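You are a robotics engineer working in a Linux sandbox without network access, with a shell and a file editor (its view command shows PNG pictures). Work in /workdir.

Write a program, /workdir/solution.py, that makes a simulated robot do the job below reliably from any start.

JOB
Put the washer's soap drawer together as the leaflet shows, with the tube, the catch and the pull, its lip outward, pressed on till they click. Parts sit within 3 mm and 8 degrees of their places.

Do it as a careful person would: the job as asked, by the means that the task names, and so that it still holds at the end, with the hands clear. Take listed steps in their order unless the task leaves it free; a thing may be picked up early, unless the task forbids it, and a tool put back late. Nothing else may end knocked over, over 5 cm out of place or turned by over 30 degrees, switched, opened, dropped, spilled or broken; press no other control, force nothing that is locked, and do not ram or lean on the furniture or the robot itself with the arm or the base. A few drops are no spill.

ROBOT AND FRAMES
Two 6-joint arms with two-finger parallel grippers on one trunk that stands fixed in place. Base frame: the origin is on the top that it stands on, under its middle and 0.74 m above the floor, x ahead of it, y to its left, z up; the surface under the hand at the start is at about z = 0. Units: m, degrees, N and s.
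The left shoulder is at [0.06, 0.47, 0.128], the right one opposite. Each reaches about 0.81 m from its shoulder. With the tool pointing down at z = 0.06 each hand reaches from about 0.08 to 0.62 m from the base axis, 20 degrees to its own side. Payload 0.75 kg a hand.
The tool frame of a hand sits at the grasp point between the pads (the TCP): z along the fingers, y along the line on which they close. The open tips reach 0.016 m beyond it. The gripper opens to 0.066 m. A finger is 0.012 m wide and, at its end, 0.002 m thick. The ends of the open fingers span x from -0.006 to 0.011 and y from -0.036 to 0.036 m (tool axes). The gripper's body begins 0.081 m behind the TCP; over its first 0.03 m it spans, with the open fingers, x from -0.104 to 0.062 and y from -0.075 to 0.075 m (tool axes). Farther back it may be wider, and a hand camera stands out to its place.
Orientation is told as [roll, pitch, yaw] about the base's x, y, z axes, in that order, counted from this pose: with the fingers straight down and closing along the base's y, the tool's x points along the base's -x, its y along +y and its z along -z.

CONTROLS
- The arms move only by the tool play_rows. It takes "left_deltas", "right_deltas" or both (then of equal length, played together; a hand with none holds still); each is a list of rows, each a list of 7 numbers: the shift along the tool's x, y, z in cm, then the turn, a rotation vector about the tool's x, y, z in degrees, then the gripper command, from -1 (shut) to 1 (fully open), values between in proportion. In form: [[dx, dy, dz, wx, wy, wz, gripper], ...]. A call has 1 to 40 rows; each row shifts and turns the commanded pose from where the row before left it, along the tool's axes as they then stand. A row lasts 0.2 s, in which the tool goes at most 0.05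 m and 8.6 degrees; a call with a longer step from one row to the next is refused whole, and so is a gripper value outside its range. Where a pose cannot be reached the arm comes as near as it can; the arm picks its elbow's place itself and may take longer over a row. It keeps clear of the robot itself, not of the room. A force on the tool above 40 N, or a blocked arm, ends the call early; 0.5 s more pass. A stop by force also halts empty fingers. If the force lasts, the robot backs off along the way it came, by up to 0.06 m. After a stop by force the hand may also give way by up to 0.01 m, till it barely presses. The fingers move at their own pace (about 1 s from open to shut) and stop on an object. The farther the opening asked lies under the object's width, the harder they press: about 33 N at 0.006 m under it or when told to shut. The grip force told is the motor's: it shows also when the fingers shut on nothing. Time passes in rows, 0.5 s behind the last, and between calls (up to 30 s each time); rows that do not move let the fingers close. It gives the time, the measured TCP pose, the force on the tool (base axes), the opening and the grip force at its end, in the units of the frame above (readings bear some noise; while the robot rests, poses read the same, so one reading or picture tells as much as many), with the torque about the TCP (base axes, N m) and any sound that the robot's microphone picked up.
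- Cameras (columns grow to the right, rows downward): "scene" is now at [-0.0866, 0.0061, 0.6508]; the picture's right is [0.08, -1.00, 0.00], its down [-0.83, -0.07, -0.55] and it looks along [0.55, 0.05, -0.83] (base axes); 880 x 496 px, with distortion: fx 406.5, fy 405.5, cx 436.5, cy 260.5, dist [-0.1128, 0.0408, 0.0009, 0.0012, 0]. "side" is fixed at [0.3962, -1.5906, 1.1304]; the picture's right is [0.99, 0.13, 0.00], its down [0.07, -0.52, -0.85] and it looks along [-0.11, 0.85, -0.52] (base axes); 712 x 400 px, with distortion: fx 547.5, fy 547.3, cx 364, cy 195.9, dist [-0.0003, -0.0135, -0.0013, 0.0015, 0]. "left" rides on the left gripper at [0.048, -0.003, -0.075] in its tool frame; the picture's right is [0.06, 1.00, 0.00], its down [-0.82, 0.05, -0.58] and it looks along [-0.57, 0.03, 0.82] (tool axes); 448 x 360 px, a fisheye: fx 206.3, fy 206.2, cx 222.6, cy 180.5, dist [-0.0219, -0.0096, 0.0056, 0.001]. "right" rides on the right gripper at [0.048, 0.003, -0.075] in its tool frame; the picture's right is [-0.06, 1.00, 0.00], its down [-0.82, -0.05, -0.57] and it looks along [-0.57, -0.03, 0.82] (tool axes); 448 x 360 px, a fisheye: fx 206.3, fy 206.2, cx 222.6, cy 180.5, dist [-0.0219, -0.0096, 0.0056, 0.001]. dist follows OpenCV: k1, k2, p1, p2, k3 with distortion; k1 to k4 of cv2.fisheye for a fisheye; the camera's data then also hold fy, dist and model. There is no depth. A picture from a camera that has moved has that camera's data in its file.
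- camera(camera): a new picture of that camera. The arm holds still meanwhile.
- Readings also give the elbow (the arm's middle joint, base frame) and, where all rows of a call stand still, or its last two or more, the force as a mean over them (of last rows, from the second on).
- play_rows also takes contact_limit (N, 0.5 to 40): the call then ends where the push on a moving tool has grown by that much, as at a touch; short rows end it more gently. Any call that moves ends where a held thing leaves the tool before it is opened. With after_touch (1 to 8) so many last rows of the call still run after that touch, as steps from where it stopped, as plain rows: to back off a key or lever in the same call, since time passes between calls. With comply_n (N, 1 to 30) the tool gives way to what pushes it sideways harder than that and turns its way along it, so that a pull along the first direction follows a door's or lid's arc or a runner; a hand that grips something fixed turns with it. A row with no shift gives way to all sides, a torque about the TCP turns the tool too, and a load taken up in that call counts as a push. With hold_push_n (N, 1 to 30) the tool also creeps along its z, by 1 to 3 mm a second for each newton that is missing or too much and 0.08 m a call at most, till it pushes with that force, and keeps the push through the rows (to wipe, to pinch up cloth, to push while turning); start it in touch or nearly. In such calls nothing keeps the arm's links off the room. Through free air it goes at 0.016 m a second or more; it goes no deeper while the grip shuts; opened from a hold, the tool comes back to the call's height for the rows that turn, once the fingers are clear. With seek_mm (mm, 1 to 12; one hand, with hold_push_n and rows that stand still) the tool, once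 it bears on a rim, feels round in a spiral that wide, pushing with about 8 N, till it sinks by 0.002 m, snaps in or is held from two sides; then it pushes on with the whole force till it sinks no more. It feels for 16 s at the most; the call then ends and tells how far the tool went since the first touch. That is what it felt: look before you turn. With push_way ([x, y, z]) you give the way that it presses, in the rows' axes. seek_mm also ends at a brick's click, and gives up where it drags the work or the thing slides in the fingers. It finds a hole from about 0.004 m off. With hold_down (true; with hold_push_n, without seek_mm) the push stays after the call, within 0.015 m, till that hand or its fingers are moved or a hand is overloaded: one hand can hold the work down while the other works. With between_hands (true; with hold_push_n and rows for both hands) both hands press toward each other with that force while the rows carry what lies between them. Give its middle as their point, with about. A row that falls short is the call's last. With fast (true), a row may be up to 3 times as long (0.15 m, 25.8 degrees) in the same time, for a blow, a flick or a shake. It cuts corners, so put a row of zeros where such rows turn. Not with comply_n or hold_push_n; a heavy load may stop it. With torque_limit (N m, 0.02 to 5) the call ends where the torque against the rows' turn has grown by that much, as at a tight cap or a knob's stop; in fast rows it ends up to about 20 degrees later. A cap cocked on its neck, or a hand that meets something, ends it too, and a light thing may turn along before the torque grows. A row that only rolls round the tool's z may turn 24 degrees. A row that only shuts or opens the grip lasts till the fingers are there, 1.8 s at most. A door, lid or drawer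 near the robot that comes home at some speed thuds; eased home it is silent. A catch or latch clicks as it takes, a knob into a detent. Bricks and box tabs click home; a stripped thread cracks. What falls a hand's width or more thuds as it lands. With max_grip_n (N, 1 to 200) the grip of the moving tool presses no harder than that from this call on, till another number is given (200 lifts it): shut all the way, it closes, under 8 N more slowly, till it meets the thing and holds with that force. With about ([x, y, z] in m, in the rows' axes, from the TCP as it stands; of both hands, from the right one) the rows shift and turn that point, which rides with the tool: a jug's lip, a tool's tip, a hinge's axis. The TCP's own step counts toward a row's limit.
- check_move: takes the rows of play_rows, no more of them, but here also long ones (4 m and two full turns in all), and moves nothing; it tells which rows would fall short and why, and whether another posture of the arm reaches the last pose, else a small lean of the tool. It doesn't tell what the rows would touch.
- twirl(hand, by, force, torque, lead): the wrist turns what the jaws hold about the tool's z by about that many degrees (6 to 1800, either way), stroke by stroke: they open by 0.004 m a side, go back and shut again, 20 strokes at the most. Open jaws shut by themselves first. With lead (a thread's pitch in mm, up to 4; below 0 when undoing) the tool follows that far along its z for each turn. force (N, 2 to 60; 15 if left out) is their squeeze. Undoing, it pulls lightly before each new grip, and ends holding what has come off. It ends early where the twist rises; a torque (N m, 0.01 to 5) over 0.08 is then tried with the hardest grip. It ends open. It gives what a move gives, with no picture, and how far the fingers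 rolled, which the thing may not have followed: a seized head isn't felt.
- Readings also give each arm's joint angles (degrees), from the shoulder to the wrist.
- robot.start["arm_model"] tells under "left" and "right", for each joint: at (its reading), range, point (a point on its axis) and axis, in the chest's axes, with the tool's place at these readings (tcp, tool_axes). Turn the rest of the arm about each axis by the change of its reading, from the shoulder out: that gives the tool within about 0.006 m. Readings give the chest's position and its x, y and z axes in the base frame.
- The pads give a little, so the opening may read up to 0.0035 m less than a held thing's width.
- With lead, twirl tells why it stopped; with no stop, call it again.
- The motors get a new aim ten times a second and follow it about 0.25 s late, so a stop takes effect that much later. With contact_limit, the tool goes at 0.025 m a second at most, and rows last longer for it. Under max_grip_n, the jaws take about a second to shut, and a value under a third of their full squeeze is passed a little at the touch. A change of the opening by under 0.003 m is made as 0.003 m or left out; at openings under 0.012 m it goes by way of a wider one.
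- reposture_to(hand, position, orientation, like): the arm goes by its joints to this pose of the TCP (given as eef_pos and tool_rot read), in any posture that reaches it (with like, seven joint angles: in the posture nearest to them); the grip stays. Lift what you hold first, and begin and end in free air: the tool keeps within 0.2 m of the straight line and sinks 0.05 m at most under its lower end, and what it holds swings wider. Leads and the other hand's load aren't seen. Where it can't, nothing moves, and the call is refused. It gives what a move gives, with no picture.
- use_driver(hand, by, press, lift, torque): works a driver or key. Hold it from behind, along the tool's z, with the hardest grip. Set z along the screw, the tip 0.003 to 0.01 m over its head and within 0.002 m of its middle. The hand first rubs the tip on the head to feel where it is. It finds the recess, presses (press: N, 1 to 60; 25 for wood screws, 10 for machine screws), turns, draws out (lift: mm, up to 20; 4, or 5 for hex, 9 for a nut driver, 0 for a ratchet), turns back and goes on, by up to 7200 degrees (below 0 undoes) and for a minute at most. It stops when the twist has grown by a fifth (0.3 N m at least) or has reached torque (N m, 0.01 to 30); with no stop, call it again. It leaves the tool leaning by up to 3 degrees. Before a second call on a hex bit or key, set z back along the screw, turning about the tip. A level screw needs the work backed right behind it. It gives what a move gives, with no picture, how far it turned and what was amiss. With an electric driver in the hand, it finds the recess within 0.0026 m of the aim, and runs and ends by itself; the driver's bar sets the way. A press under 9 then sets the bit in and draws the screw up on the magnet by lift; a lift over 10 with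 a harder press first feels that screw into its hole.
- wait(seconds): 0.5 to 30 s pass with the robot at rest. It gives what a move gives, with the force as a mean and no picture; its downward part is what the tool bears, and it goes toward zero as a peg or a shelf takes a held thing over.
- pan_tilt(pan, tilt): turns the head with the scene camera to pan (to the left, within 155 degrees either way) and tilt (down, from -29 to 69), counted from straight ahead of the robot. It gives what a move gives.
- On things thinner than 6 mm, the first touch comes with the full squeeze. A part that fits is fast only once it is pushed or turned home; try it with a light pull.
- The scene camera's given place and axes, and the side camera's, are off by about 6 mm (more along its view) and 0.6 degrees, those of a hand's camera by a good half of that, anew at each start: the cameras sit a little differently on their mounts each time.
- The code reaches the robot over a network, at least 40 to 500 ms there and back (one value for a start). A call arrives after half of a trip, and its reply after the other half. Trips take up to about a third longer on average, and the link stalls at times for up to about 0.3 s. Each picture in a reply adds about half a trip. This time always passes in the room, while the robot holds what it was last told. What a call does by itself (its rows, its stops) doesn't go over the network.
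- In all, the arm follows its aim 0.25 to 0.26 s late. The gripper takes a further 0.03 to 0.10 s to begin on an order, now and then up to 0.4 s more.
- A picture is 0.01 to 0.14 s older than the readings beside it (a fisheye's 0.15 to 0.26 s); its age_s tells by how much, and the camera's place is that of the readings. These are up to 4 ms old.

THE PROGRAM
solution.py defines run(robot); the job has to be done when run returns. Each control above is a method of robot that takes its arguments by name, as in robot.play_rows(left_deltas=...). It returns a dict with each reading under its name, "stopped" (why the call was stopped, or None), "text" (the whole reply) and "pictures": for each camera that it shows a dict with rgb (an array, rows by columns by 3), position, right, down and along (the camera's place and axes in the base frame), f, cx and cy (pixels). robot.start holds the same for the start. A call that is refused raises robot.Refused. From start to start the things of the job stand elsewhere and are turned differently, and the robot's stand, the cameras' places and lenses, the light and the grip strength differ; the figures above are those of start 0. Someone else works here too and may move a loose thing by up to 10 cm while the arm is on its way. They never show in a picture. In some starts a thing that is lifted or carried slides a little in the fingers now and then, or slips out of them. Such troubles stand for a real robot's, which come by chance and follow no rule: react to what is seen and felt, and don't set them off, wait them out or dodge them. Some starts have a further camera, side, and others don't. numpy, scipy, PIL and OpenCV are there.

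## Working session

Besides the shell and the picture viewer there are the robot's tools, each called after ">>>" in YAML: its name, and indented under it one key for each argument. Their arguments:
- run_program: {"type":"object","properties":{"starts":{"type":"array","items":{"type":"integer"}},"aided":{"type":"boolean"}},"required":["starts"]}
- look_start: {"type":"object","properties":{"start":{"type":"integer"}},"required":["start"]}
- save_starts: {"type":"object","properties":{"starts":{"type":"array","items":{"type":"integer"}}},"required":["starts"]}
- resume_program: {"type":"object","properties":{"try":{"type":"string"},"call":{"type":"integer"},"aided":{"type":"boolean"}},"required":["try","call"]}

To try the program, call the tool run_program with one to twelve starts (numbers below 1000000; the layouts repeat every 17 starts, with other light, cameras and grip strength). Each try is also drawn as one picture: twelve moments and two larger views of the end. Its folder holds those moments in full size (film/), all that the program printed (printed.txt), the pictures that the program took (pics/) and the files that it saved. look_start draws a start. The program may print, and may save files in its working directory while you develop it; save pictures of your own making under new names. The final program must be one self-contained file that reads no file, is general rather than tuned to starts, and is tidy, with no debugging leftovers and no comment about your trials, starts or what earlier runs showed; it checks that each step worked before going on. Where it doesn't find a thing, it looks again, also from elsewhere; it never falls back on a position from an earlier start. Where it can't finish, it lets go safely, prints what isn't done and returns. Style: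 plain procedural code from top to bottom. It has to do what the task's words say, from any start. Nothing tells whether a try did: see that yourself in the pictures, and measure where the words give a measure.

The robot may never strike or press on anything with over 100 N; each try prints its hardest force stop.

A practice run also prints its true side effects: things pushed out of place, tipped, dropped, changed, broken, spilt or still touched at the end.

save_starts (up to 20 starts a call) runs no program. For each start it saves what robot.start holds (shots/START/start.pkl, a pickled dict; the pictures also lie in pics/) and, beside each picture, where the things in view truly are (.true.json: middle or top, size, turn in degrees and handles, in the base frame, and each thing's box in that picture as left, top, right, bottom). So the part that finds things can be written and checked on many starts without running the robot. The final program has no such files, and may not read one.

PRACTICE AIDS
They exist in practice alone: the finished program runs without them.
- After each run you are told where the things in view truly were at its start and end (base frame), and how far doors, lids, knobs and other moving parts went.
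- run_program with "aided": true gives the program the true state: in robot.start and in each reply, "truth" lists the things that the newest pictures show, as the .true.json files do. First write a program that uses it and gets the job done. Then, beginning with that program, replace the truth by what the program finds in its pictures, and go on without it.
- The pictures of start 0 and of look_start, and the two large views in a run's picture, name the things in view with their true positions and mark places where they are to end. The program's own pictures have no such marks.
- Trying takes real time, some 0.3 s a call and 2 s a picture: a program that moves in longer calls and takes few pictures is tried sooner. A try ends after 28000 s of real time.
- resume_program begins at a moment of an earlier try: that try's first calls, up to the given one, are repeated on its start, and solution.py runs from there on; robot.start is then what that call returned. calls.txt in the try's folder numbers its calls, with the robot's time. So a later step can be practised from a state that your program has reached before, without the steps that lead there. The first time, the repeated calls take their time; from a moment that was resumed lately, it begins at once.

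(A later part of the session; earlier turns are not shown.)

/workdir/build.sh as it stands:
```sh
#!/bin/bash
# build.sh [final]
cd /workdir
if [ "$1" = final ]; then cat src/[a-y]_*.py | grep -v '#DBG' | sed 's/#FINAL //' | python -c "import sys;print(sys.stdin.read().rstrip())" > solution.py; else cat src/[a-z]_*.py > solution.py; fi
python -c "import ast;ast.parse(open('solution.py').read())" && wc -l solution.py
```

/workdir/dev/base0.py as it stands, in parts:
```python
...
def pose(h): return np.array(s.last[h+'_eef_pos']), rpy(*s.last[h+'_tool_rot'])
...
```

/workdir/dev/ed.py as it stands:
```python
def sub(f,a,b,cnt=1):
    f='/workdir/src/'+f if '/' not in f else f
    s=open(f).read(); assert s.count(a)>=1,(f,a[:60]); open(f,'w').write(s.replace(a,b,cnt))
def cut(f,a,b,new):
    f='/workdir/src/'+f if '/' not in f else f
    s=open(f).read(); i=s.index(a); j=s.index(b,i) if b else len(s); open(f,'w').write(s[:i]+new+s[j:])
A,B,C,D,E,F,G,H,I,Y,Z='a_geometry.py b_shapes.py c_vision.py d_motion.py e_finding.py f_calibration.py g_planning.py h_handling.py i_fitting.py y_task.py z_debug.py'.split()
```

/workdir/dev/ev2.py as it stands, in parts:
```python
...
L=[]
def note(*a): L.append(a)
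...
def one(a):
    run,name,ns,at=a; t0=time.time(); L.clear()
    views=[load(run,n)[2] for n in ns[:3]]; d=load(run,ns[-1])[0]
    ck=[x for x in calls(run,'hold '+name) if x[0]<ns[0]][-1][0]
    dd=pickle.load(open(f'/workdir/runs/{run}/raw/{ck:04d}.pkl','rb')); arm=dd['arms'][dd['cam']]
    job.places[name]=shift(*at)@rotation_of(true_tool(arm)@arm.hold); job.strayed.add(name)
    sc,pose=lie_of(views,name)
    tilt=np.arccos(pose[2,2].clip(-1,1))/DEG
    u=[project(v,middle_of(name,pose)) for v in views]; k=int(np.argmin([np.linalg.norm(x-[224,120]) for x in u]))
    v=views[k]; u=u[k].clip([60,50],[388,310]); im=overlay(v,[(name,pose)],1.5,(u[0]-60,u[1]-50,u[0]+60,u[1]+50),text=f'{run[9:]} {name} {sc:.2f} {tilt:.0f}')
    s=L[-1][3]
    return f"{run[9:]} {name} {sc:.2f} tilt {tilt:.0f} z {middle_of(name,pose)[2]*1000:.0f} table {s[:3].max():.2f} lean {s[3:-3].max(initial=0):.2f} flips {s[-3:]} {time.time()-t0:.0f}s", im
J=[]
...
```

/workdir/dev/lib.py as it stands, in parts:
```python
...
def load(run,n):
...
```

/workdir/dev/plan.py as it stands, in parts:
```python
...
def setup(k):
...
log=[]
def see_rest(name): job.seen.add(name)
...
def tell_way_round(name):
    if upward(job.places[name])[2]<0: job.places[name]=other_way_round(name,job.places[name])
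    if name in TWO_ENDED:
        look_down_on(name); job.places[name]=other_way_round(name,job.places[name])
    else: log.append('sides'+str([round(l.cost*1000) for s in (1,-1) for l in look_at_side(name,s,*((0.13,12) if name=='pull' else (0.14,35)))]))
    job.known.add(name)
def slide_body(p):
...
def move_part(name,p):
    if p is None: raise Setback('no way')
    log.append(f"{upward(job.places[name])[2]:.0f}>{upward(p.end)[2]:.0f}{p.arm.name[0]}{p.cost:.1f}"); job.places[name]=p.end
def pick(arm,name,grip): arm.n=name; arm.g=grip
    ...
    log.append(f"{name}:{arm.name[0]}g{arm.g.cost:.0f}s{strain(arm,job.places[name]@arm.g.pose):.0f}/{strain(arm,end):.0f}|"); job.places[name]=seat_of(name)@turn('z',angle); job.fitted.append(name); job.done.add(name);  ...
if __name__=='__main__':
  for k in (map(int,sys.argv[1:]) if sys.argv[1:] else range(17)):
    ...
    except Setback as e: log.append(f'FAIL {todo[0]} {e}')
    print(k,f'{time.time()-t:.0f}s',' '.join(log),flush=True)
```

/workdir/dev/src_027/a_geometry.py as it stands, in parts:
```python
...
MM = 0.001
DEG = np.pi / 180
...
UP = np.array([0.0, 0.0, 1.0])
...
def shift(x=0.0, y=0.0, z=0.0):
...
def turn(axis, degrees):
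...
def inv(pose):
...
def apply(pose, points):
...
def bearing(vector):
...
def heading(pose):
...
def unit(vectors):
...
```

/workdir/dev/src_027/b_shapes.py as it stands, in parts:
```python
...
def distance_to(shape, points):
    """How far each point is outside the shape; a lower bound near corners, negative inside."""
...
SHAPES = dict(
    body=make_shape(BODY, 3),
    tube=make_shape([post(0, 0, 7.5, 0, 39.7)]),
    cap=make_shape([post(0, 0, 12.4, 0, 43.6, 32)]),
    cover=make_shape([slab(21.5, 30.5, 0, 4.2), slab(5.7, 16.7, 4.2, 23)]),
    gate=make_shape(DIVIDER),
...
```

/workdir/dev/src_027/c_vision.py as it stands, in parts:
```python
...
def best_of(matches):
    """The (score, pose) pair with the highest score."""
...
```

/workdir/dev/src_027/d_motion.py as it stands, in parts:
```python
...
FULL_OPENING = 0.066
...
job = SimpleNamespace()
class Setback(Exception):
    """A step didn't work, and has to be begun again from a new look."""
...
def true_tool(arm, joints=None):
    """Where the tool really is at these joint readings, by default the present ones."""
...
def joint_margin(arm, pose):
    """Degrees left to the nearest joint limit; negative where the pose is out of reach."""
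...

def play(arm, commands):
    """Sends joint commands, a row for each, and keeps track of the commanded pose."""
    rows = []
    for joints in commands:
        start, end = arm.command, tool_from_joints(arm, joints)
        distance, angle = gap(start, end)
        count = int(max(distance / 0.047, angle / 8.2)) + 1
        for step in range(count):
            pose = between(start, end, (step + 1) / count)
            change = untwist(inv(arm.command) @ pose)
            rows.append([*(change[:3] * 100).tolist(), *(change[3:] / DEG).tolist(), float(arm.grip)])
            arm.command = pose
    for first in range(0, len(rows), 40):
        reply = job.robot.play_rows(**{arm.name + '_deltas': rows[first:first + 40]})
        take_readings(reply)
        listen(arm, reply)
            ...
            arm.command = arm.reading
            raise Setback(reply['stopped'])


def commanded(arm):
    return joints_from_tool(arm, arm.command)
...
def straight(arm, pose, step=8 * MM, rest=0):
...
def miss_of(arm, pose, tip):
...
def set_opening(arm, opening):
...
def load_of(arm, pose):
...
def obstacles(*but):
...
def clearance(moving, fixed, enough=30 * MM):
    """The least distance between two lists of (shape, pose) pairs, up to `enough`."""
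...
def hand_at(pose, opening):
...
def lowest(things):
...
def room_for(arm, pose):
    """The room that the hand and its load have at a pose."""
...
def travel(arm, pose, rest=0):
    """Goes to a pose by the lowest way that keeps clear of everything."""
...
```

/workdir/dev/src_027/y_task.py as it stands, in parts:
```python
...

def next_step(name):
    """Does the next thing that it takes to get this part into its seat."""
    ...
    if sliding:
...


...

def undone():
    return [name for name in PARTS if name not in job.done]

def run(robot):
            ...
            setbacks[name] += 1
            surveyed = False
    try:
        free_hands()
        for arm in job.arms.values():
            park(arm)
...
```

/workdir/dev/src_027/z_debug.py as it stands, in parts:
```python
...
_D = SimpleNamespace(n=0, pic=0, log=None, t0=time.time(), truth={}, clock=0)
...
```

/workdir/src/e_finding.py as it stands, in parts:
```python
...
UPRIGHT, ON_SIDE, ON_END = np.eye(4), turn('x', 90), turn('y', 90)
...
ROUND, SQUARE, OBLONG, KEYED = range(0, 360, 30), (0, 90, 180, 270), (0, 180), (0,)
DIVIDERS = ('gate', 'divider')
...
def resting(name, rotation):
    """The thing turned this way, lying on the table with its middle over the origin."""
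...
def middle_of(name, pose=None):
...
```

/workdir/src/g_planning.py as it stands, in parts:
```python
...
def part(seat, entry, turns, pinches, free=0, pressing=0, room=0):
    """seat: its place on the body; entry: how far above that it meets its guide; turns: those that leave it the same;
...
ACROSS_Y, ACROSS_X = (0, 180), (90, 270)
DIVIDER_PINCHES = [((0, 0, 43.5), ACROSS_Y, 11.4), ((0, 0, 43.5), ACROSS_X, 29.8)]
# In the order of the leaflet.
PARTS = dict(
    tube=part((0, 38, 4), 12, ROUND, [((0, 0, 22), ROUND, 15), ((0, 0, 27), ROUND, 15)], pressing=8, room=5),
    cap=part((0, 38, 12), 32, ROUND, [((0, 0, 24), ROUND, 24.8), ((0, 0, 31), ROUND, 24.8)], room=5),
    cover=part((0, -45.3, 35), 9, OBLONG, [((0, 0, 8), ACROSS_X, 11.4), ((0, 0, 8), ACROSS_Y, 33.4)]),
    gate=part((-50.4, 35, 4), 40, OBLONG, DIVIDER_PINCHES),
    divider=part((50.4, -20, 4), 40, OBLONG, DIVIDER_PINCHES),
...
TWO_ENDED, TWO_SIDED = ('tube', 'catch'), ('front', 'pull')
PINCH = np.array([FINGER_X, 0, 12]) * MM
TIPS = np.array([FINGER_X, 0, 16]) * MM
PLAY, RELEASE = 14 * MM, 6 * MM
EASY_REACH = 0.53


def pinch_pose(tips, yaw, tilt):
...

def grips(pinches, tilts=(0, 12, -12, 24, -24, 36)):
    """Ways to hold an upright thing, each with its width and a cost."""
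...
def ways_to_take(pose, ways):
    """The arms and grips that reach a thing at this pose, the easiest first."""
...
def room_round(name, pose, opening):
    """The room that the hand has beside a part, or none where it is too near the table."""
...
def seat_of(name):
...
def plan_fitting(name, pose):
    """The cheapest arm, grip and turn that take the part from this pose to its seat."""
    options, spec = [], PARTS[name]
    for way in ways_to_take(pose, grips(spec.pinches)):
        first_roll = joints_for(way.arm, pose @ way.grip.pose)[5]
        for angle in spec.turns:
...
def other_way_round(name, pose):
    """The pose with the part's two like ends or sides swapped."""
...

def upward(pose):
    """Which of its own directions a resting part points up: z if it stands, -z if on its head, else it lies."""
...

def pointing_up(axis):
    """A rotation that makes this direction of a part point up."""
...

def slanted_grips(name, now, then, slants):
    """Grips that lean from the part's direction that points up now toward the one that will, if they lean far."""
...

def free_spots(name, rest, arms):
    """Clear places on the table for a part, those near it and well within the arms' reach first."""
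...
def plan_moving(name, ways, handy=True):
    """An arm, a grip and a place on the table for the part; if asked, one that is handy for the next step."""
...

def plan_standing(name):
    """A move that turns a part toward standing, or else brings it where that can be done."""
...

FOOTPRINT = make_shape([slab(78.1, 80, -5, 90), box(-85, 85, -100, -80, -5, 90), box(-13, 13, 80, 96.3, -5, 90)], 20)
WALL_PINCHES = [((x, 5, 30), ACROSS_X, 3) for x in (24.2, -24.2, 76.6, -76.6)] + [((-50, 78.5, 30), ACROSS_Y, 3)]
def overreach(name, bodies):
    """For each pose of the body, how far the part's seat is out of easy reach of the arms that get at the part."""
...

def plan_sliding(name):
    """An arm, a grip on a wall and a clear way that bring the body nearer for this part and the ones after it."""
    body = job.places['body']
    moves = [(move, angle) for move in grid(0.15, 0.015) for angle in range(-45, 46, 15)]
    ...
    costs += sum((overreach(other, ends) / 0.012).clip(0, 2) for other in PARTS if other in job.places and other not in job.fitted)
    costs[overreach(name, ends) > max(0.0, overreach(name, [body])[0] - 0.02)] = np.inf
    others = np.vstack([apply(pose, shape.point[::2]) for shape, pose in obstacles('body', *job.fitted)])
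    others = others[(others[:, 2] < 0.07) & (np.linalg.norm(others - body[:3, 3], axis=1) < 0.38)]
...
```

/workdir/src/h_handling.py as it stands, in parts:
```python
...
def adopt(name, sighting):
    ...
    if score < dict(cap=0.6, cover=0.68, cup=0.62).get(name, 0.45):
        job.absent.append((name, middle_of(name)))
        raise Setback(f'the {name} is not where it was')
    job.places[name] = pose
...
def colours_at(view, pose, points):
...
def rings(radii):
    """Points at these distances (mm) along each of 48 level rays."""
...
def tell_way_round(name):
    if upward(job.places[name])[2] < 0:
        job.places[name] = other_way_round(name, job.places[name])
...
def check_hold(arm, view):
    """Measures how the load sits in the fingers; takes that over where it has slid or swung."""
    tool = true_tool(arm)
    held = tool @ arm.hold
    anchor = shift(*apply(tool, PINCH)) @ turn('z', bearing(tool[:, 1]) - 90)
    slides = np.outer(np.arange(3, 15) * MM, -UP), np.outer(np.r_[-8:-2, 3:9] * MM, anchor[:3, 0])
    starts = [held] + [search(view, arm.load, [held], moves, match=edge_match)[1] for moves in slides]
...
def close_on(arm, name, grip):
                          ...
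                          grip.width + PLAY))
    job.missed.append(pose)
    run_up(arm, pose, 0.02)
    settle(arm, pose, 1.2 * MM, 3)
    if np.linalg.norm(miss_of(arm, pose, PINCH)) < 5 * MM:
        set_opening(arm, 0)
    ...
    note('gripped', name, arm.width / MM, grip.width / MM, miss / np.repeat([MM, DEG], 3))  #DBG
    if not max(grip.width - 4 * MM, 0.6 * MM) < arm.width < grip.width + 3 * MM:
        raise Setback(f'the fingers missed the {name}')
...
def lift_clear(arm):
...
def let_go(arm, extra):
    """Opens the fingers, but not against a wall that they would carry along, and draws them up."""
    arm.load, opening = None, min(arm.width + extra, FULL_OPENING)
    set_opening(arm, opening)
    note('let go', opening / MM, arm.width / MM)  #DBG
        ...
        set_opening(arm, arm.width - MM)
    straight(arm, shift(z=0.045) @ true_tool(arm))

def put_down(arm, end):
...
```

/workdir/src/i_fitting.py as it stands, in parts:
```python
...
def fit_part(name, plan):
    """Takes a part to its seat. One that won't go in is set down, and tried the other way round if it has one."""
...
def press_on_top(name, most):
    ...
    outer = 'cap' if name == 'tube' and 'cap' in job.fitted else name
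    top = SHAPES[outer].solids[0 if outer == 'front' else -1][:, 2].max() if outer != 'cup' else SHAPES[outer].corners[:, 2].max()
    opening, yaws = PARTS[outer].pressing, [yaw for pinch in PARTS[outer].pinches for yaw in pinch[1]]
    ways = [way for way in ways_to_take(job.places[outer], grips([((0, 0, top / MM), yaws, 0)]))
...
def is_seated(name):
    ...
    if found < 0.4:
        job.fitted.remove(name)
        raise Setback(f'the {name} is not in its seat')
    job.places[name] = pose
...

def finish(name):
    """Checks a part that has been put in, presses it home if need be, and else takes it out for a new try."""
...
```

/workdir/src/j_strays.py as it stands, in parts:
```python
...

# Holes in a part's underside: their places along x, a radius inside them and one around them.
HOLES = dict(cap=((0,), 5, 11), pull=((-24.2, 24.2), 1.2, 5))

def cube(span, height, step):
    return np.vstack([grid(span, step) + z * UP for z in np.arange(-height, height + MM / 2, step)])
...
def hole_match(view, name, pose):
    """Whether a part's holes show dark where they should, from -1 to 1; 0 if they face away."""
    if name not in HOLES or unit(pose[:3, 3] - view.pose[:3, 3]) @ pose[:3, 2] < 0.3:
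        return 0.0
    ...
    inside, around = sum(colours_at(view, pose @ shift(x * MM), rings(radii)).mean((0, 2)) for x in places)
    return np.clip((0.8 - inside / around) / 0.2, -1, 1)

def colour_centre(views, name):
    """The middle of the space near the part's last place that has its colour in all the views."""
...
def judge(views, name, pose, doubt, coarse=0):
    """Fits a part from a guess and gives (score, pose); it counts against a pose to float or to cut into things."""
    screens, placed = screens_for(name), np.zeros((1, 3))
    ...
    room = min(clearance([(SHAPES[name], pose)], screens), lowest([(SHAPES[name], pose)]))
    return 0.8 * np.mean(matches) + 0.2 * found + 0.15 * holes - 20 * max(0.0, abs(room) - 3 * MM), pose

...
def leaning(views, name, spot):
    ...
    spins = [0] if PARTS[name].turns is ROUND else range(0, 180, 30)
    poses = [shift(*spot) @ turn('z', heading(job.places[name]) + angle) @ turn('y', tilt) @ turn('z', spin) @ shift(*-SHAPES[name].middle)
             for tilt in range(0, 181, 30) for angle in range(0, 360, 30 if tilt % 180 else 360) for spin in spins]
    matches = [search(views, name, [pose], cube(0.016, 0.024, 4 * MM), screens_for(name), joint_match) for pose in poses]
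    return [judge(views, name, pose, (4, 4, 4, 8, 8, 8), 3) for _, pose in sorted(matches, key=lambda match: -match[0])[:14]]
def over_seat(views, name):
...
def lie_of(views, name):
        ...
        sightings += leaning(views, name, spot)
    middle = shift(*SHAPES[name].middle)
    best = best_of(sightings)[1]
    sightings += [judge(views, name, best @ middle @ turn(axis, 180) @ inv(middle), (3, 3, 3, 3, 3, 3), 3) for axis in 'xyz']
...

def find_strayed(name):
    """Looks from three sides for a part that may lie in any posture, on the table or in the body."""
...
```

View /workdir/pics/m.png

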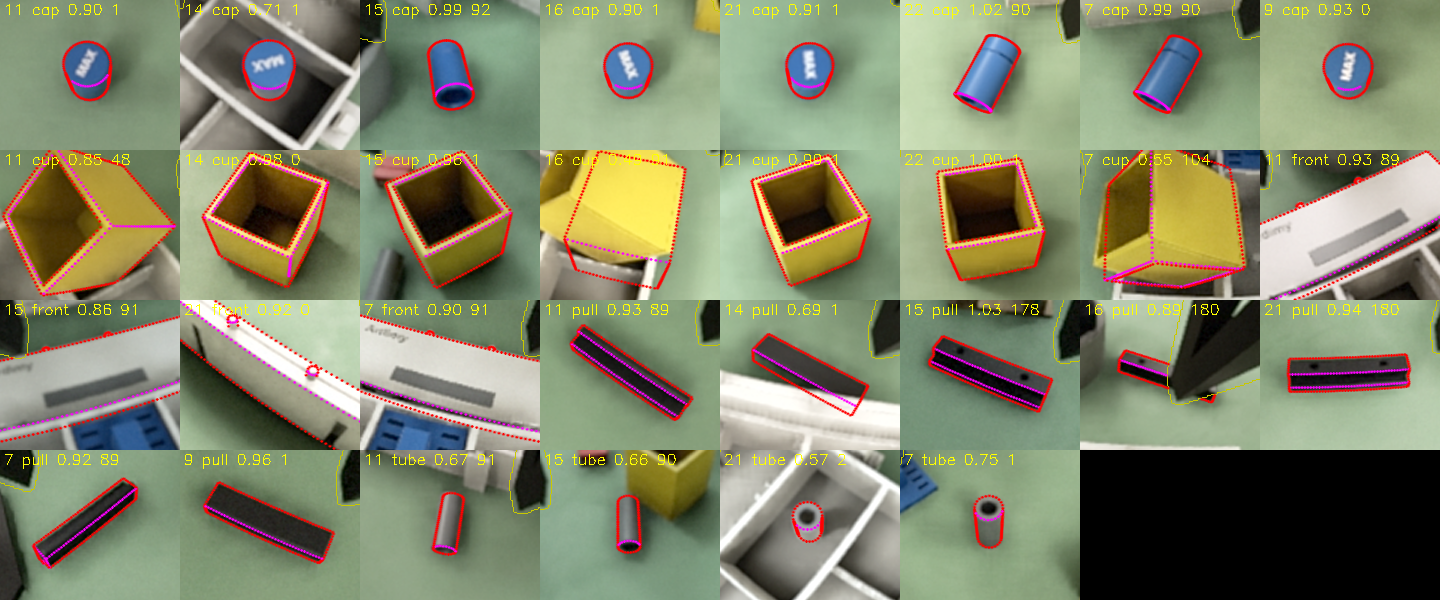

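```bash
cd /workdir; cat > /tmp/e.py <<'EOF'
exec(open('/workdir/dev/ed.py').read()); J='j_strays.py'
cut(J,"# Holes in a part's","def cube",'''# Holes that show dark: the poses of their mouths, a radius inside them and one around them.
UNDERSIDE = turn('x', 180)
HOLES = dict(cap=([UNDERSIDE], 5, 11), cup=([shift(z=53.7 * MM)], 8, 22),
             pull=([shift(x * MM) @ UNDERSIDE for x in (-24.2, 24.2)], 1.2, 5))


''')
cut(J,"    if name not in HOLES or unit","    return np.clip((0.8","""    if name not in HOLES:
        return 0.0
    mouths, *radii = HOLES[name]
    if unit(view.pose[:3, 3] - middle_of(name, pose)) @ (pose @ mouths[0])[:3, 2] < 0.35:
        return 0.0
    inside, around = sum(colours_at(view, pose @ mouth, rings(radii)[::12]).mean((0, 2)) for mouth in mouths)
""")
cut(J,"    middle = shift(*SHAPES[name].middle)\n    best =","def find_strayed","""    middle, best = shift(*SHAPES[name].middle), best_of(sightings)[1]
    flips = [np.eye(4)] + [middle @ turn(axis, 180) @ inv(middle) for axis in 'xyz']
    turned = [judge(views, name, best @ flip, (3, 3, 3, 3, 3, 3), 3) for flip in flips]
    note('lie', name, spot / MM, np.array([s[0] for s in sightings + turned]))  #DBG
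    return best_of(turned + list(over_seat(views, name)))


""")
sub('/workdir/dev/ev2.py',"lean {s[3:-3].max(initial=0):.2f} flips {s[-3:]}","lean {s[3:-4].max(initial=0):.2f} flips {s[-4:]} spot {(L[-1][2]-middle_of(name,pose)/MM).round(0)}")
EOF
python /tmp/e.py; cat > dev/t.py <<'EOF'
exec(open('/workdir/dev/ev2.py').read().split('J.sort')[0])
for run,name,ns,at in J:
    views=[load(run,n)[2] for n in ns[:3]]; d=load(run,ns[-1])[0]; job.places[name]=shift(*at)
    print(run,apply(inv(job.places['body']),colour_centre(views,name))/MM, heading(job.places['body']))
EOF
python dev/t.py '(11|16|7) cup';  python dev/ev2.py '(11|16|7|14) cup'
```

```text
026_start11 [39.19 51.65 22.24] -40.51346024790595
026_start16 [61.24 36.94 20.17] -120.53361140932864
026_start7 [31.54 58.45 19.04] 94.79201465219536
11 cup 1.00 tilt 48 z 55 table 0.41 lean 1.00 flips [1.   0.84 0.83 0.99] spot [ -8.   7. -32.] 12s
14 cup 1.09 tilt 0 z 28 table 1.13 lean 0.00 flips [1.09 0.93 0.93 1.09] spot [ 9. -1. -6.] 1s
16 cup 0.47 tilt 91 z 31 table 0.48 lean 0.46 flips [0.43 0.47 0.47 0.43] spot [-20.   6. -12.] 11s
7 cup 0.50 tilt 104 z 59 table 0.40 lean 0.52 flips [0.5  0.46 0.46 0.5 ] spot [-14. -23. -40.] 12s/workdir/src/j_strays.py:25: RuntimeWarning: invalid value encountered in scalar divide
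  return np.clip((0.8 - inside / around) / 0.2, -1, 1)
```

```bash
cd /workdir; cat > /tmp/e.py <<'EOF'
exec(open('/workdir/dev/ed.py').read()); J='j_strays.py'
sub(J,"np.clip((0.8 - inside / around) / 0.2, -1, 1)","np.clip((0.8 - (inside + 4) / (around + 5)) / 0.2, -1, 1)")
sub(J,"poses = [shift(*spot) @ turn('z', heading","poses = [shift(*spot[:2], 0.036) @ turn('z', heading")
sub(J,"cube(0.016, 0.024, 4 * MM)","cube(0.02, 0.03, 5 * MM)")
EOF
python /tmp/e.py; time timeout 570 python dev/ev2.py '(11|16|7) cup|gate|divider|cover|catch' 2>&1 | tail -32 | cut -c1-110
```

```text
14 catch 0.82 tilt 2 z 45 table 0.30 lean 0.72 flips [0.71 0.71 0.71 0.71] spot [ 2. -1.  3.] 8s
16 catch 0.87 tilt 1 z 45 table 0.37 lean 0.77 flips [0.77 0.77 0.77 0.77] spot [-0. -1. -1.] 8s
7 catch 0.67 tilt 85 z 6 table 0.73 lean 0.00 flips [0.67 0.67 0.67 0.67] spot [ 3. -1.  2.] 1s
9 catch 0.85 tilt 2 z 11 table 0.89 lean 0.00 flips [0.85 0.85 0.85 0.85] spot [-0. -0.  5.] 0s
11 cover 0.90 tilt 1 z 15 table 0.94 lean 0.00 flips [0.9  0.66 0.66 0.9 ] spot [-0. -0.  3.] 1s
14 cover 0.96 tilt 1 z 14 table 1.00 lean 0.00 flips [0.96 0.7  0.7  0.96] spot [-2. -1.  3.] 1s
15 cover 0.82 tilt 3 z 52 table 0.29 lean 0.78 flips [0.78 0.72 0.72 0.78] spot [ -0.   3. -26.] 11s
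16 cover 0.96 tilt 1 z 12 table 1.00 lean 0.00 flips [0.96 0.66 0.66 0.96] spot [-2. -1.  4.] 1s
21 cover 0.87 tilt 1 z 48 table 0.44 lean 0.79 flips [0.79 0.77 0.77 0.79] spot [  0.   2. -21.] 12s
22 cover 0.79 tilt 8 z 51 table 0.35 lean 0.79 flips [0.79 0.79 0.79 0.79] spot [-14.   6. -30.] 12s
7 cover 0.90 tilt 0 z 47 table 0.48 lean 0.80 flips [0.79 0.74 0.74 0.79] spot [ -1.  -2. -21.] 12s
9 cover 0.93 tilt 1 z 15 table 0.97 lean 0.00 flips [0.92 0.7  0.7  0.93] spot [ 1. -3.  3.] 1s
11 cup 1.00 tilt 48 z 55 table 0.41 lean 1.00 flips [1.   0.84 0.83 1.  ] spot [ -8.   7. -32.] 10s
16 cup 0.99 tilt 49 z 55 table 0.48 lean 0.99 flips [0.99 0.85 0.85 0.99] spot [-20.  -3. -36.] 10s
7 cup 0.98 tilt 50 z 59 table 0.40 lean 0.98 flips [0.98 0.81 0.81 0.98] spot [-14. -23. -40.] 10s
11 divider 0.67 tilt 4 z 32 table 0.70 lean 0.00 flips [0.67 0.31 0.31 0.67] spot [-0. -7. 29.] 1s
14 divider 0.33 tilt 2 z 65 table 0.24 lean 0.23 flips [0.19 0.15 0.17 0.18] spot [-90. -78. -38.] 12s
15 divider 0.30 tilt 1 z 31 table 0.26 lean 0.03 flips [0.2  0.08 0.08 0.19] spot [-105.  -28.    4.] 12s
16 divider 0.57 tilt 1 z 31 table 0.29 lean 0.00 flips [0.17 0.28 0.28 0.17] spot [-138.   -7.   33.] 1s
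21 divider 0.72 tilt 3 z 32 table 0.76 lean 0.72 flips [0.72 0.38 0.38 0.72] spot [10. -3.  4.] 10s
22 divider 0.29 tilt 160 z 33 table 0.31 lean 0.00 flips [0.27 0.29 0.29 0.27] spot [-11. -23.   9.] 1s
7 divider 0.56 tilt 1 z 32 table 0.26 lean 0.17 flips [0.13 0.06 0.02 0.13] spot [-107.  -24.   -3.] 12s
9 divider 0.62 tilt 117 z 27 table 0.47 lean 0.62 flips [0.62 0.26 0.27 0.62] spot [ 1. -6. -3.] 9s
11 gate 0.67 tilt 9 z 62 table 0.31 lean 0.67 flips [0.67 0.36 0.33 0.67] spot [ -3.  -8. -23.] 10s
14 gate 0.73 tilt 92 z 19 table 0.75 lean 0.73 flips [0.73 0.51 0.51 0.73] spot [-7. -2.  0.] 10s
15 gate 0.71 tilt 1 z 33 table 0.75 lean 0.71 flips [0.71 0.33 0.34 0.71] spot [-1.  0. 12.] 9s
16 gate 0.72 tilt 4 z 31 table 0.76 lean 0.72 flips [0.72 0.4  0.36 0.72] spot [-1.  1. 13.] 10s
21 gate 0.80 tilt 5 z 32 table 0.84 lean 0.80 flips [0.8  0.43 0.43 0.8 ] spot [-1. -0.  4.] 10s
22 gate 0.78 tilt 70 z 52 table 0.38 lean 0.79 flips [0.78 0.53 0.53 0.78] spot [ 1. -1.  1.] 10s
7 gate 0.75 tilt 5 z 33 table 0.79 lean 0.79 flips [0.75 0.37 0.37 0.75] spot [-2.  3. 12.] 10s
9 gate 0.81 tilt 59 z 57 table 0.33 lean 0.81 flips [0.81 0.51 0.52 0.81] spot [ 0. -2. -4.] 10s
real	1m57.806s
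user	3m50.793s
sys	0m0.634s
```

View /workdir/pics/m.png

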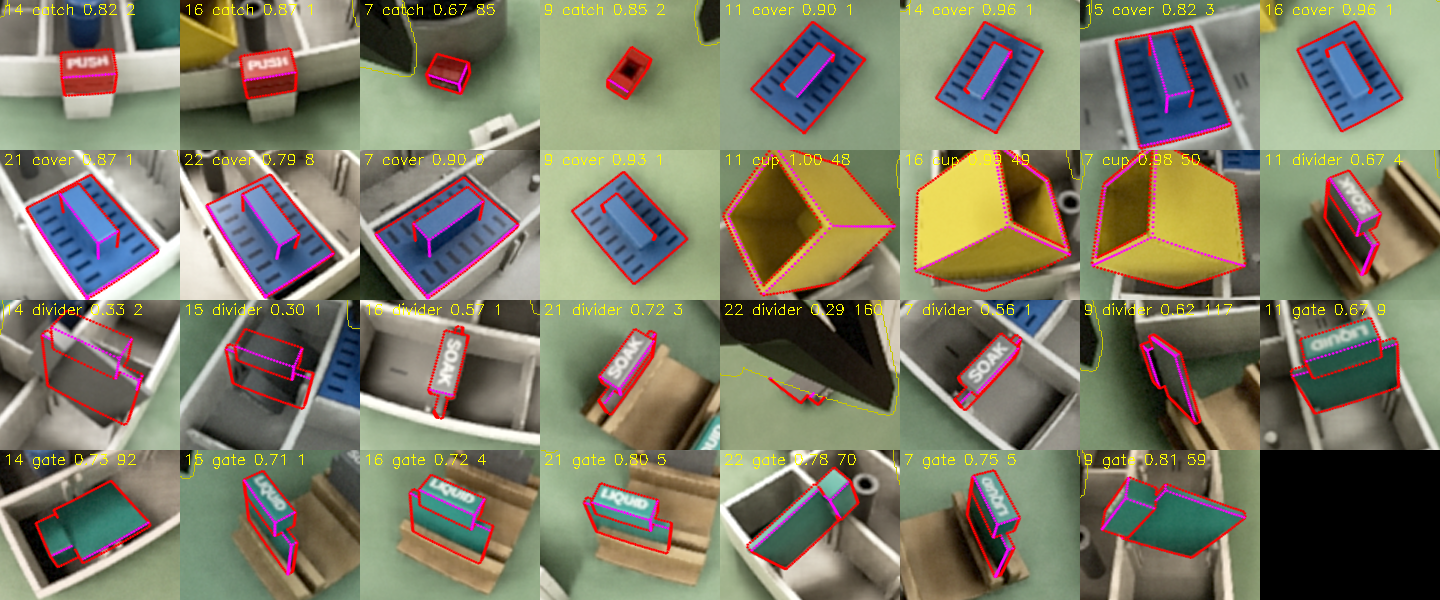

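```bash
cd /workdir; cat > /tmp/e.py <<'EOF'
exec(open('/workdir/dev/ed.py').read()); J='j_strays.py'
import re
sub(J,"    return 0.8 * np.mean(matches) + 0.2 * found + 0.15 * holes - 20 * max(0.0, abs(room) - 3 * MM), pose",
"""    likely = 0.02 * pose[2, 2] - 20 * max(0.0, abs(room) - 3 * MM)
    return 0.8 * np.mean(matches) + 0.2 * found + 0.15 * holes + likely, pose""")
sub(J,"it counts against a pose to float or to cut into things","a likely pose is upright, and neither floats nor cuts into things")
# ---- planning
sub(G,"DIVIDER_PINCHES = [((0, 0, 43.5), ACROSS_Y, 11.4), ((0, 0, 43.5), ACROSS_X, 29.8)]",
"DIVIDER_PINCHES = [((0, 0, 43.5), ACROSS_Y, 11.4)] + [((0, y, z), ACROSS_X, 29.8) for y, z in ((0, 43.5), (3, 46), (-3, 46))]")
sub(G,"EASY_REACH = 0.53\n","EASY_REACH = 0.53\nTILTS, STEEP_TILTS = (0, 12, -12, 24, -24, 36), (-36, 45, -45, 54, -54)\n")
sub(G,"def grips(pinches, tilts=(0, 12, -12, 24, -24, 36)):","def grips(pinches, tilts=TILTS):")
sub(G,"    for way in ways_to_take(pose, grips(spec.pinches)):\n        first_roll","    for way in ways_to_take(pose, grips(spec.pinches, TILTS + STEEP_TILTS if name in DIVIDERS else TILTS)):\n        first_roll")
cut(G,"def upward(pose):","def pointing_up",'''def upward(name, pose):
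    """Which of its own directions a part points up: z if it stands, -z if on its head, else it lies."""
    axis = pose[2, :3]
    if PARTS[name].turns is ROUND and abs(axis[2]) < 0.7:
        return unit(axis * [1, 1, 0])
    return np.sign(axis) * (np.abs(axis) == np.abs(axis).max())


def is_ready(name, pose):
    """Whether a part goes to its seat straight from this posture; a divider has to, since it can't be stood up."""
    return name in DIVIDERS or upward(name, pose)[2] > 0


''')
cut(G,"def slanted_grips","def free_spots",'''def bulk_of(name):
    """The corners of a part, but for the front's pins."""
    return SHAPES[name].solids[0] if name == 'front' else SHAPES[name].corners


def slanted_grips(name, now, then, slants):
    """Grips that lean from the part's direction that points up now toward the one that will, if they lean far."""
    corners, across, turning = bulk_of(name), np.cross(now, then), slants[0] > 0
    height = np.ptp(corners @ then)
    point = (corners.min(0) + corners.max(0)) / 2 + 2 * MM * now + (0.15 * height if turning and height < 0.06 else 0) * then
    for slant in slants:
        ahead = -np.cos(slant * DEG) * now - np.sin(slant * DEG) * then
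        for side in (1, -1):
            pose = shift(*point)
            pose[:3, :3] = np.c_[np.cross(side * across, ahead), side * across, ahead]
            yield SimpleNamespace(pose=pose @ shift(*-PINCH), width=np.ptp(corners @ across),
                                  up=then if turning else now, cost=abs(slant - slants[0]) / 10)


def turning_grips(name, pose, slants=(45, 40, 50, 35, 55)):
    """Grips that bring a part a quarter turn nearer to standing; on either end, as long as these aren't told apart.

    The front and the pull are too long to be held by their ends, and so go by way of standing on one.
    """
    now = upward(name, pose)
    if name in TWO_SIDED and not now[0]:
        thens = [ON_END[2, :3], -ON_END[2, :3]]
    elif now[2]:
        thens = [turn('z', angle)[:3, 1] for angle in PARTS[name].turns]
    else:
        thens = [UP, -UP] if name in TWO_ENDED and name not in job.known else [UP]
    return [grip for then in thens for grip in slanted_grips(name, now, then, slants)
            if all(lowest(hand_at(resting(name, pointing_up(up)) @ grip.pose, grip.width)) > 2 * MM for up in (now, grip.up))]


def is_handy(name, pose):
    """Whether the next thing to be done with a part is easy from this pose."""
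    if upward(name, pose)[2] < 0 and name in TWO_ENDED and name not in job.known:
        pose = other_way_round(name, pose)
    if is_ready(name, pose):
        plan = plan_fitting(name, pose)
        return plan is not None and plan.cost < (6 if pose[2, 2] > 0.7 else 18)
    return any(way.cost < 1.5 and room_round(name, pose @ way.grip.pose, way.grip.width + PLAY) > 8 * MM
               for way in ways_to_take(pose, turning_grips(name, pose)))


''')
cut(G,"def plan_standing","FOOTPRINT =",'''def plan_carrying(name):
    """A move that brings a part, the way it rests, to where the next step is easy."""
    pose = job.places[name]
    if upward(name, pose)[2] <= 0:
        return plan_moving(name, turning_grips(name, pose, (0, 12, -12, 24, -24)))
    return None if name in DIVIDERS else plan_moving(name, grips(PARTS[name].pinches))


def plan_standing(name):
    """A move that turns a part toward standing, or else brings it where that can be done."""
    pose = job.places[name]
    plan = plan_moving(name, turning_grips(name, pose)) or plan_moving(name, turning_grips(name, pose), False)
    if plan is None or plan.cost > 6 and not is_handy(name, pose):
        return plan_carrying(name) or plan
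    return plan


''')
sub(G,'''def plan_sliding(name):
    """An arm, a grip on a wall and a clear way that bring the body nearer for this part and the ones after it."""
''','''def elbow_room(name, bodies):
    """For each pose of the body, how far it is from the part."""
    points = apply(job.places[name], SHAPES[name].point[::4])
    return np.array([distance_to(FOOTPRINT, apply(inv(body), points)).min() for body in bodies])


def plan_sliding(name, away=False):
    """An arm, a grip on a wall and a clear way that bring the body within easier reach, or away from the part."""
''')
sub(G,"""    costs[overreach(name, ends) > max(0.0, overreach(name, [body])[0] - 0.02)] = np.inf
""","""    if away:
        costs[elbow_room(name, ends) < 0.06] = np.inf
    else:
        costs[overreach(name, ends) > max(0.0, overreach(name, [body])[0] - 0.02)] = np.inf
""")
# ---- handling
sub(D,"""            raise Setback(reply['stopped'])
""","""            raise Setback(reply['stopped'])
        if has_lost_load(arm):
            raise Setback(f'the {arm.load} has slipped out')
""")
sub(D,"def play(arm, commands):",'''def has_lost_load(arm):
    return arm.load is not None and arm.width < arm.gripped / 2


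def play(arm, commands):''')
sub(H,"        job.absent.append((name, middle_of(name)))\n","        if name not in job.strayed & job.seen:\n            job.absent.append((name, middle_of(name)))\n")
sub(H,"    if upward(job.places[name])[2] < 0:","    if upward(name, job.places[name])[2] < 0:")
sub(H,"""    job.missed.append(pose)
    run_up""","""    job.missed.append(pose)
    if miss_of(arm, pose, PINCH)[2] < -0.055:
        straight(arm, shift(z=0.035) @ pose)
    run_up""")
sub(H,"max(grip.width - 4 * MM, 0.6 * MM) < arm.width","max(0.65 * grip.width - 1.4 * MM, 0.6 * MM) < arm.width")
sub(H,"""    arm.load, opening = None, min(arm.width + extra, FULL_OPENING)
""","""    tool = true_tool(arm)
    top = max((apply(pose, shape.corners)[:, 2].max() for shape, pose in load_of(arm, tool)), default=0.0)
    arm.load, opening = None, min(arm.width + extra, FULL_OPENING)
""")
sub(H,"    straight(arm, shift(z=0.045) @ true_tool(arm))","    straight(arm, shift(z=max(0.045, top + 0.012 - apply(tool, TIPS)[2])) @ true_tool(arm))")
sub(I,"""    top = SHAPES[outer].solids[0 if outer == 'front' else -1][:, 2].max() if outer != 'cup' else SHAPES[outer].corners[:, 2].max()
""","""    top = bulk_of(outer)[:, 2].max()
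""")
sub(I,"""        job.fitted.remove(name)
""","""        job.strayed.add(name)
""")
sub(I,"def finish(name):",'''def is_in_guide(name):
    """Whether a part stands upright over its seat, so that a push would take it there."""
    off = middle_of(name) - middle_of(name, seat_of(name))
    return np.hypot(*off[:2]) < 4 * MM and off[2] < PARTS[name].entry and job.places[name][2, 2] > np.cos(7 * DEG)


def finish(name):''')
cut(Y,"def next_step","def undone",'''def bring_nearer(name):
    """Slides the body, or turns or moves the part, or fits it if it is ready and within reach."""
    ready = is_ready(name, job.places[name])
    plan = plan_fitting(name, job.places[name]) if ready else None
    awkward = ready and (plan is None or plan.cost > 2.5)
    sliding = plan_sliding(name) if overreach(name, [job.places['body']])[0] > (0.005 if awkward else 0.035) else None
    if sliding:
        return slide_body(sliding)
    if plan:
        return fit_part(name, plan)
    move = plan_carrying(name) if ready else plan_standing(name)
    if move is None and name not in job.fitted and elbow_room(name, [job.places['body']])[0] < 0.05:
        sliding = plan_sliding(name, away=True)
    return slide_body(sliding) if sliding else move_part(name, move)


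def next_step(name):
    """Does the next thing that it takes to get this part into its seat."""
    if name not in job.places:
        raise Setback(f'the {name} is not to be seen')
    if name in job.strayed and name not in job.seen:
        return find_strayed(name)
    if name in job.fitted and is_in_guide(name):
        return finish(name)
    if name in TWO_ENDED + TWO_SIDED and name not in job.seen:
        return see_rest(name)
    stance = upward(name, job.places[name])[2]
    if name not in job.known and (name in TWO_ENDED and stance != 0 or name in TWO_SIDED and stance > 0):
        return tell_way_round(name)
    return bring_nearer(name)


def free_hands():
    """Sets down what a hand still holds where it was taken from, notes what has slipped out, and lifts the hands clear."""
    for arm in job.arms.values():
        if arm.load: note('LOAD', arm.load, arm.width, arm.gripped, (true_tool(arm) @ arm.hold)[:3, 3]); _D.lost = arm.load  #DBG
        if has_lost_load(arm):
            load = load_of(arm, true_tool(arm))
            job.places[arm.load] = shift(z=-lowest(load)) @ load[0][1]
            job.strayed.add(arm.load)
            let_go(arm, 8 * MM)
        elif arm.load:
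            lift_clear(arm)
            put_down(arm, job.places[arm.load])
        elif room_for(arm, true_tool(arm)) < 10 * MM:
            let_go(arm, 8 * MM)


''')
sub(Y,"""            surveyed = False
    try:""","""            surveyed = False
            if setbacks[name] > 2 and name in job.places:
                job.strayed.add(name)
    try:""")
s=open('/workdir/dev/plan.py').read().replace('upward(job.places[name])','upward(name,job.places[name])').replace('upward(p.end)','upward(name,p.end)'); open('/workdir/dev/plan.py','w').write(s)
EOF
python /tmp/e.py; grep -n "upward(" src/*.py | grep -v "upward(name"; ./build.sh
cat > dev/plan2.py <<'EOF'
exec(open('/workdir/dev/plan.py').read().split("if __name__")[0])
# dropped parts in odd rests, near their start places or by the body
CASES=[('cap',ON_SIDE),('cap',turn('x',180)),('gate',turn('x',84.6)),('divider',turn('x',-84.6)),('cup',ON_SIDE),('cup',turn('x',180)),('catch',ON_END),('front',ON_SIDE),('front','body'),('pull',turn('x',180)),('pull',turn('x',-90))]
def move_part(name,p):
    if p is None: raise Setback('no way')
    u=lambda T:(lambda v:'+-'[int(v.sum()<0)]+'xyz'[np.abs(v).argmax()])(upward(name,T))
    log.append(f"{u(job.places[name])}>{u(p.end)}{p.arm.name[0]}{p.cost:.0f}"); job.places[name]=p.end
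def tell_way_round(name):
    if upward(name,job.places[name])[2]<0: job.places[name]=other_way_round(name,job.places[name])
    job.known.add(name)
import copy
for k in map(int,sys.argv[1:]):
    setup(k); rng=np.random.default_rng(k); out=[]; t=time.time()
    for name in PARTS:
        for nm,rest in CASES:
            if nm!=name: continue
            keep=(dict(job.places),list(job.fitted),set(job.done),set(job.known),set(job.seen)); log.clear()
            job.strayed={name}; job.seen.add(name)
            if isinstance(rest,str): job.places[name]=job.places['body']@shift(y=-0.131)@resting(name,ON_SIDE)
            else:
                m=middle_of(name)
                for _ in range(200):
                    job.places[name]=shift(*m[:2]+rng.normal(0,0.035,2))@turn('z',rng.uniform(0,360))@resting(name,rest)
                    if clearance([(SHAPES[name],job.places[name])],obstacles(name))>2*MM: break
            try:
                for _ in range(12):
                    if name in job.done: break
                    next_step(name)
                else: log.append('LOOP')
            except Setback as e: log.append(f'FAIL {name} room {clearance([(SHAPES[name],job.places[name])],obstacles(name))*1000:.0f} {middle_of(name)[:2].round(2)}')
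            out.append(re.sub(r's\d+/\d+\|','',' '.join(log)))
            job.places,job.fitted,job.done,job.known,job.seen=keep; job.strayed=set()
        while name not in job.done: next_step(name)
    print(k,f'{time.time()-t:.0f}s',' | '.join(out),flush=True)
EOF
(python dev/plan2.py 0 1 2 3 > /tmp/p1.txt 2>&1 & python dev/plan2.py 9 10 11 12 > /tmp/p2.txt 2>&1; wait); cat /tmp/p1.txt /tmp/p2.txt
```

```text
2093 solution.py
0 13s +y>+zr1 cap:rg0 | -z>-xr1 -x>+zr1 cap:rg0 | +y>+yl0 gate:lg9 | -y>-yl0 divider:rg10 | SLIDEl(6,15) +y>+yr0 +y>+zr1 cup:rg0 | SLIDEl(6,15) -z>+yr1 +y>+zr1 cup:rg0 | -x>-zr3 catch:rg1 | +y>-xl2 -x>+zl2 front:lg0 | SLIDEl(12,15) +y>-xr2 -x>+zl2 front:lg0 | -z>+xl2 +x>+zl1 pull:lg0 | -y>+xl1 +x>+zl1 pull:lg0
1 36s +y>+yl0 +y>+zr1 cap:rg0 | -z>+yl1 +y>+zl1 cap:lg0 | SLIDEr(5,45) +y>+yl0 gate:lg9 | FAIL divider room 4 [0.38 0.25] | +y>+zr2 cup:rg0 | -z>-yr1 -y>+zr1 cup:rg0 | -x>+zr1 catch:rg0 | +y>+yl0 +y>-xl1 -x>+zl2 front:lg0 | SLIDEr(7,0) +y>-xl1 -x>+zl1 front:lg0 | -z>+xr3 +x>+zr1 pull:rg1 | -y>+xl2 +x>+zl3 pull:lg0
2 16s +y>+yr0 +y>+zr1 cap:rg1 | -z>+yr1 +y>+zr1 cap:rg1 | +y>+yl0 gate:lg17 | -y>-yl0 divider:lg13 | +y>+yr0 +y>+zr1 cup:rg0 | -z>-xr1 -x>+zr2 cup:rg0 | SLIDEl(8,0) -x>+zr2 catch:rg1 | +y>+xl1 +x>+zl1 front:lg0 | SLIDEr(6,0) +y>+xr6 +x>+zr2 front:rg0 | -z>-xl1 -x>+zl1 pull:lg0 | -y>-xl1 -x>+zl1 pull:lg0
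3 14s +y>+zr2 cap:rg0 | -z>-xr1 -x>+zr1 cap:rg0 | SLIDEr(8,30) SLIDEl(7,45) FAIL gate room 2 [0.29 0.13] | -y>-yl1 divider:lg10 | +y>+zr1 cup:rg1 | -z>-xr1 -x>+zr1 cup:rg1 | -x>+zr1 catch:rg0 | SLIDEl(7,45) +y>+xl1 +x>+zr1 front:rg0 | SLIDEr(18,0) +y>+xl1 SLIDEr(14,45) +x>+zr2 front:rg1 | -z>-zl0 -z>-xr2 -x>+zr1 pull:rg0 | -y>+xl1 +x>+zl1 pull:lg0
9 22s +y>+yl0 SLIDEr(8,15) +y>+zl1 cap:lg0 | -z>+xr2 +x>+zl1 SLIDEr(8,15) cap:lg0 | SLIDEr(12,45) SLIDEr(9,45) SLIDEr(2,30) +y>+yl0 gate:lg9 | divider:lg10 | SLIDEl(6,0) +y>+zr1 cup:rg0 | SLIDEl(3,15) -z>-xr1 -x>+zr1 cup:rg0 | -x>+zr1 catch:rg0 | SLIDEr(6,45) +y>-xl2 -x>+zl2 front:lg0 | SLIDEr(6,0) +y>-xr1 -x>+zr3 front:rg0 | -z>-xl1 -x>+zl1 pull:lg0 | -y>-xl3 -x>+zl3 pull:lg0
10 16s +y>+zr2 cap:rg0 | -z>+yr1 +y>+zr1 cap:rg0 | FAIL gate room 4 [0.3  0.17] | SLIDEr(10,0) SLIDEl(4,30) divider:lg18 | SLIDEl(5,45) +y>+yr0 +y>+zr1 cup:rg0 | SLIDEl(5,45) -z>+xr1 +x>+zr1 cup:rg0 | SLIDEl(5,15) -x>-xr0 -x>-zr2 catch:rg0 | +y>-xl1 -x>+zl1 front:lg0 | SLIDEr(6,0) +y>+xr3 +x>+zr2 front:rg0 | -z>+xl2 +x>+zl1 pull:lg0 | -y>+xl2 +x>+zl2 pull:lg0
11 11s +y>+yr0 +y>+zr1 cap:rg0 | -z>-xr1 -x>+zr1 cap:rg0 | FAIL gate room 8 [0.22 0.24] | SLIDEl(2,30) divider:lg13 | +y>+zr1 cup:rg1 | -z>-xr1 -x>+zr1 cup:rg1 | SLIDEl(3,45) -x>-xr5 -x>+zr1 catch:rg0 | +y>+xl2 +x>+zl3 front:lg0 | SLIDEr(6,0) FAIL front room 10 [ 0.09 -0.03] | -z>-xl3 -x>+zl1 pull:lg0 | -y>+xl2 +x>+zl2 pull:lg0
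12 30s +y>+zr1 cap:rg0 | -z>+yr1 +y>+zr1 cap:rg0 | SLIDEr(6,15) FAIL gate room 15 [0.29 0.27] | divider:lg13 | SLIDEl(4,30) +y>+zr2 cup:rg0 | -z>-xr2 -x>+zl1 cup:lg1 | -x>+zr1 catch:rg0 | +y>+xr3 SLIDEr(7,45) +x>+zr2 front:rg0 | SLIDEr(7,0) +y>-xl1 -x>+zl1 front:lg0 | -z>-xl1 -x>+zl1 pull:lg0 | -y>-xl1 -x>+zl1 pull:lg0
```

```bash
cd /workdir; cat > /tmp/e.py <<'EOF'
exec(open('/workdir/dev/ed.py').read())
cut(G,"    pose = job.places[name]\n    if upward(name, pose)[2] <= 0:","def plan_standing","""    now, leans = upward(name, job.places[name]), (0, 12, -12, 24, -24)
    if now[2] > 0:
        return None if name in DIVIDERS else plan_moving(name, grips(PARTS[name].pinches))
    lengthwise = ON_END[2, :3] if now[2] else UP
    plans = (plan_moving(name, [grip for grip in slanted_grips(name, now, then, leans) if grip.width < 0.058])
             for then in (lengthwise, np.cross(now, lengthwise)))
    return next((plan for plan in plans if plan), None)


""")
EOF
python /tmp/e.py; ./build.sh
cat > dev/mode_drop1.py <<'EOF'
_pick, _sight_seat, _run0, _PARTS = pick, sight_seat, run, dict(PARTS)
def slip(arm, how):
    name, w = arm.load, arm.width
    note('SLIP', name, how, (inv(job.places['body']) @ true_tool(arm) @ arm.hold)[:3, 3] / MM)
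    arm.load = None; set_opening(arm, w + 5 * MM); play(arm, [commanded(arm)] * 2); set_opening(arm, 0); arm.load = name
    play(arm, [commanded(arm)])
def pick(arm, name, grip):
    _pick(arm, name, grip)
    if (name, 'lift') in _D.todo and (name not in TWO_ENDED or name in job.known):
        _D.todo.remove((name, 'lift')); t = true_tool(arm)
        if name in DIVIDERS:
            s = free_spots(name, resting(name, ON_SIDE), [arm])[0]
            travel(arm, shift(*(s - t[:3, 3])[:2]) @ t, 2)
        else:
            c = shift(*apply(t, PINCH)); p = shift(z=0.01) @ c @ turn('z', bearing(t[:, 1])) @ turn('y', _D.rng.choice([-1, 1]) * (40 if name == 'cup' else 25)) @ turn('z', -bearing(t[:, 1])) @ inv(c) @ t
            if joint_margin(arm, p) > 3 and room_for(arm, p) > 5 * MM: straight(arm, p, rest=1)
        slip(arm, 'lift')
def sight_seat(arm, near):
    _sight_seat(arm, near)
    if (arm.load, near) in _D.todo:
        _D.todo.remove((arm.load, near)); slip(arm, near)
def undone(): return [n for n in _D.parts if n not in job.done]
def run(robot):
    seed = int(abs(robot.start['left_eef_pos'][0] * 1e4 + robot.start['right_eef_pos'][1] * 1e4))
    _D.rng = np.random.default_rng(seed)
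    k = int(os.environ.get('K', seed)) % 3
    _D.parts = [('front', 'pull'), ('cover', 'cup', 'gate', 'divider'), ('tube', 'cap', 'catch')][k]
    _D.todo = [(n, 'lift') for n in _D.parts if n not in ('cover', 'tube', 'catch')] + [(n, True) for n in _D.parts]
    note('MODE', _D.parts); _run0(robot)
EOF
cp dev/mode_drop1.py dev/mode.py
```

```text
2096 solution.py
```

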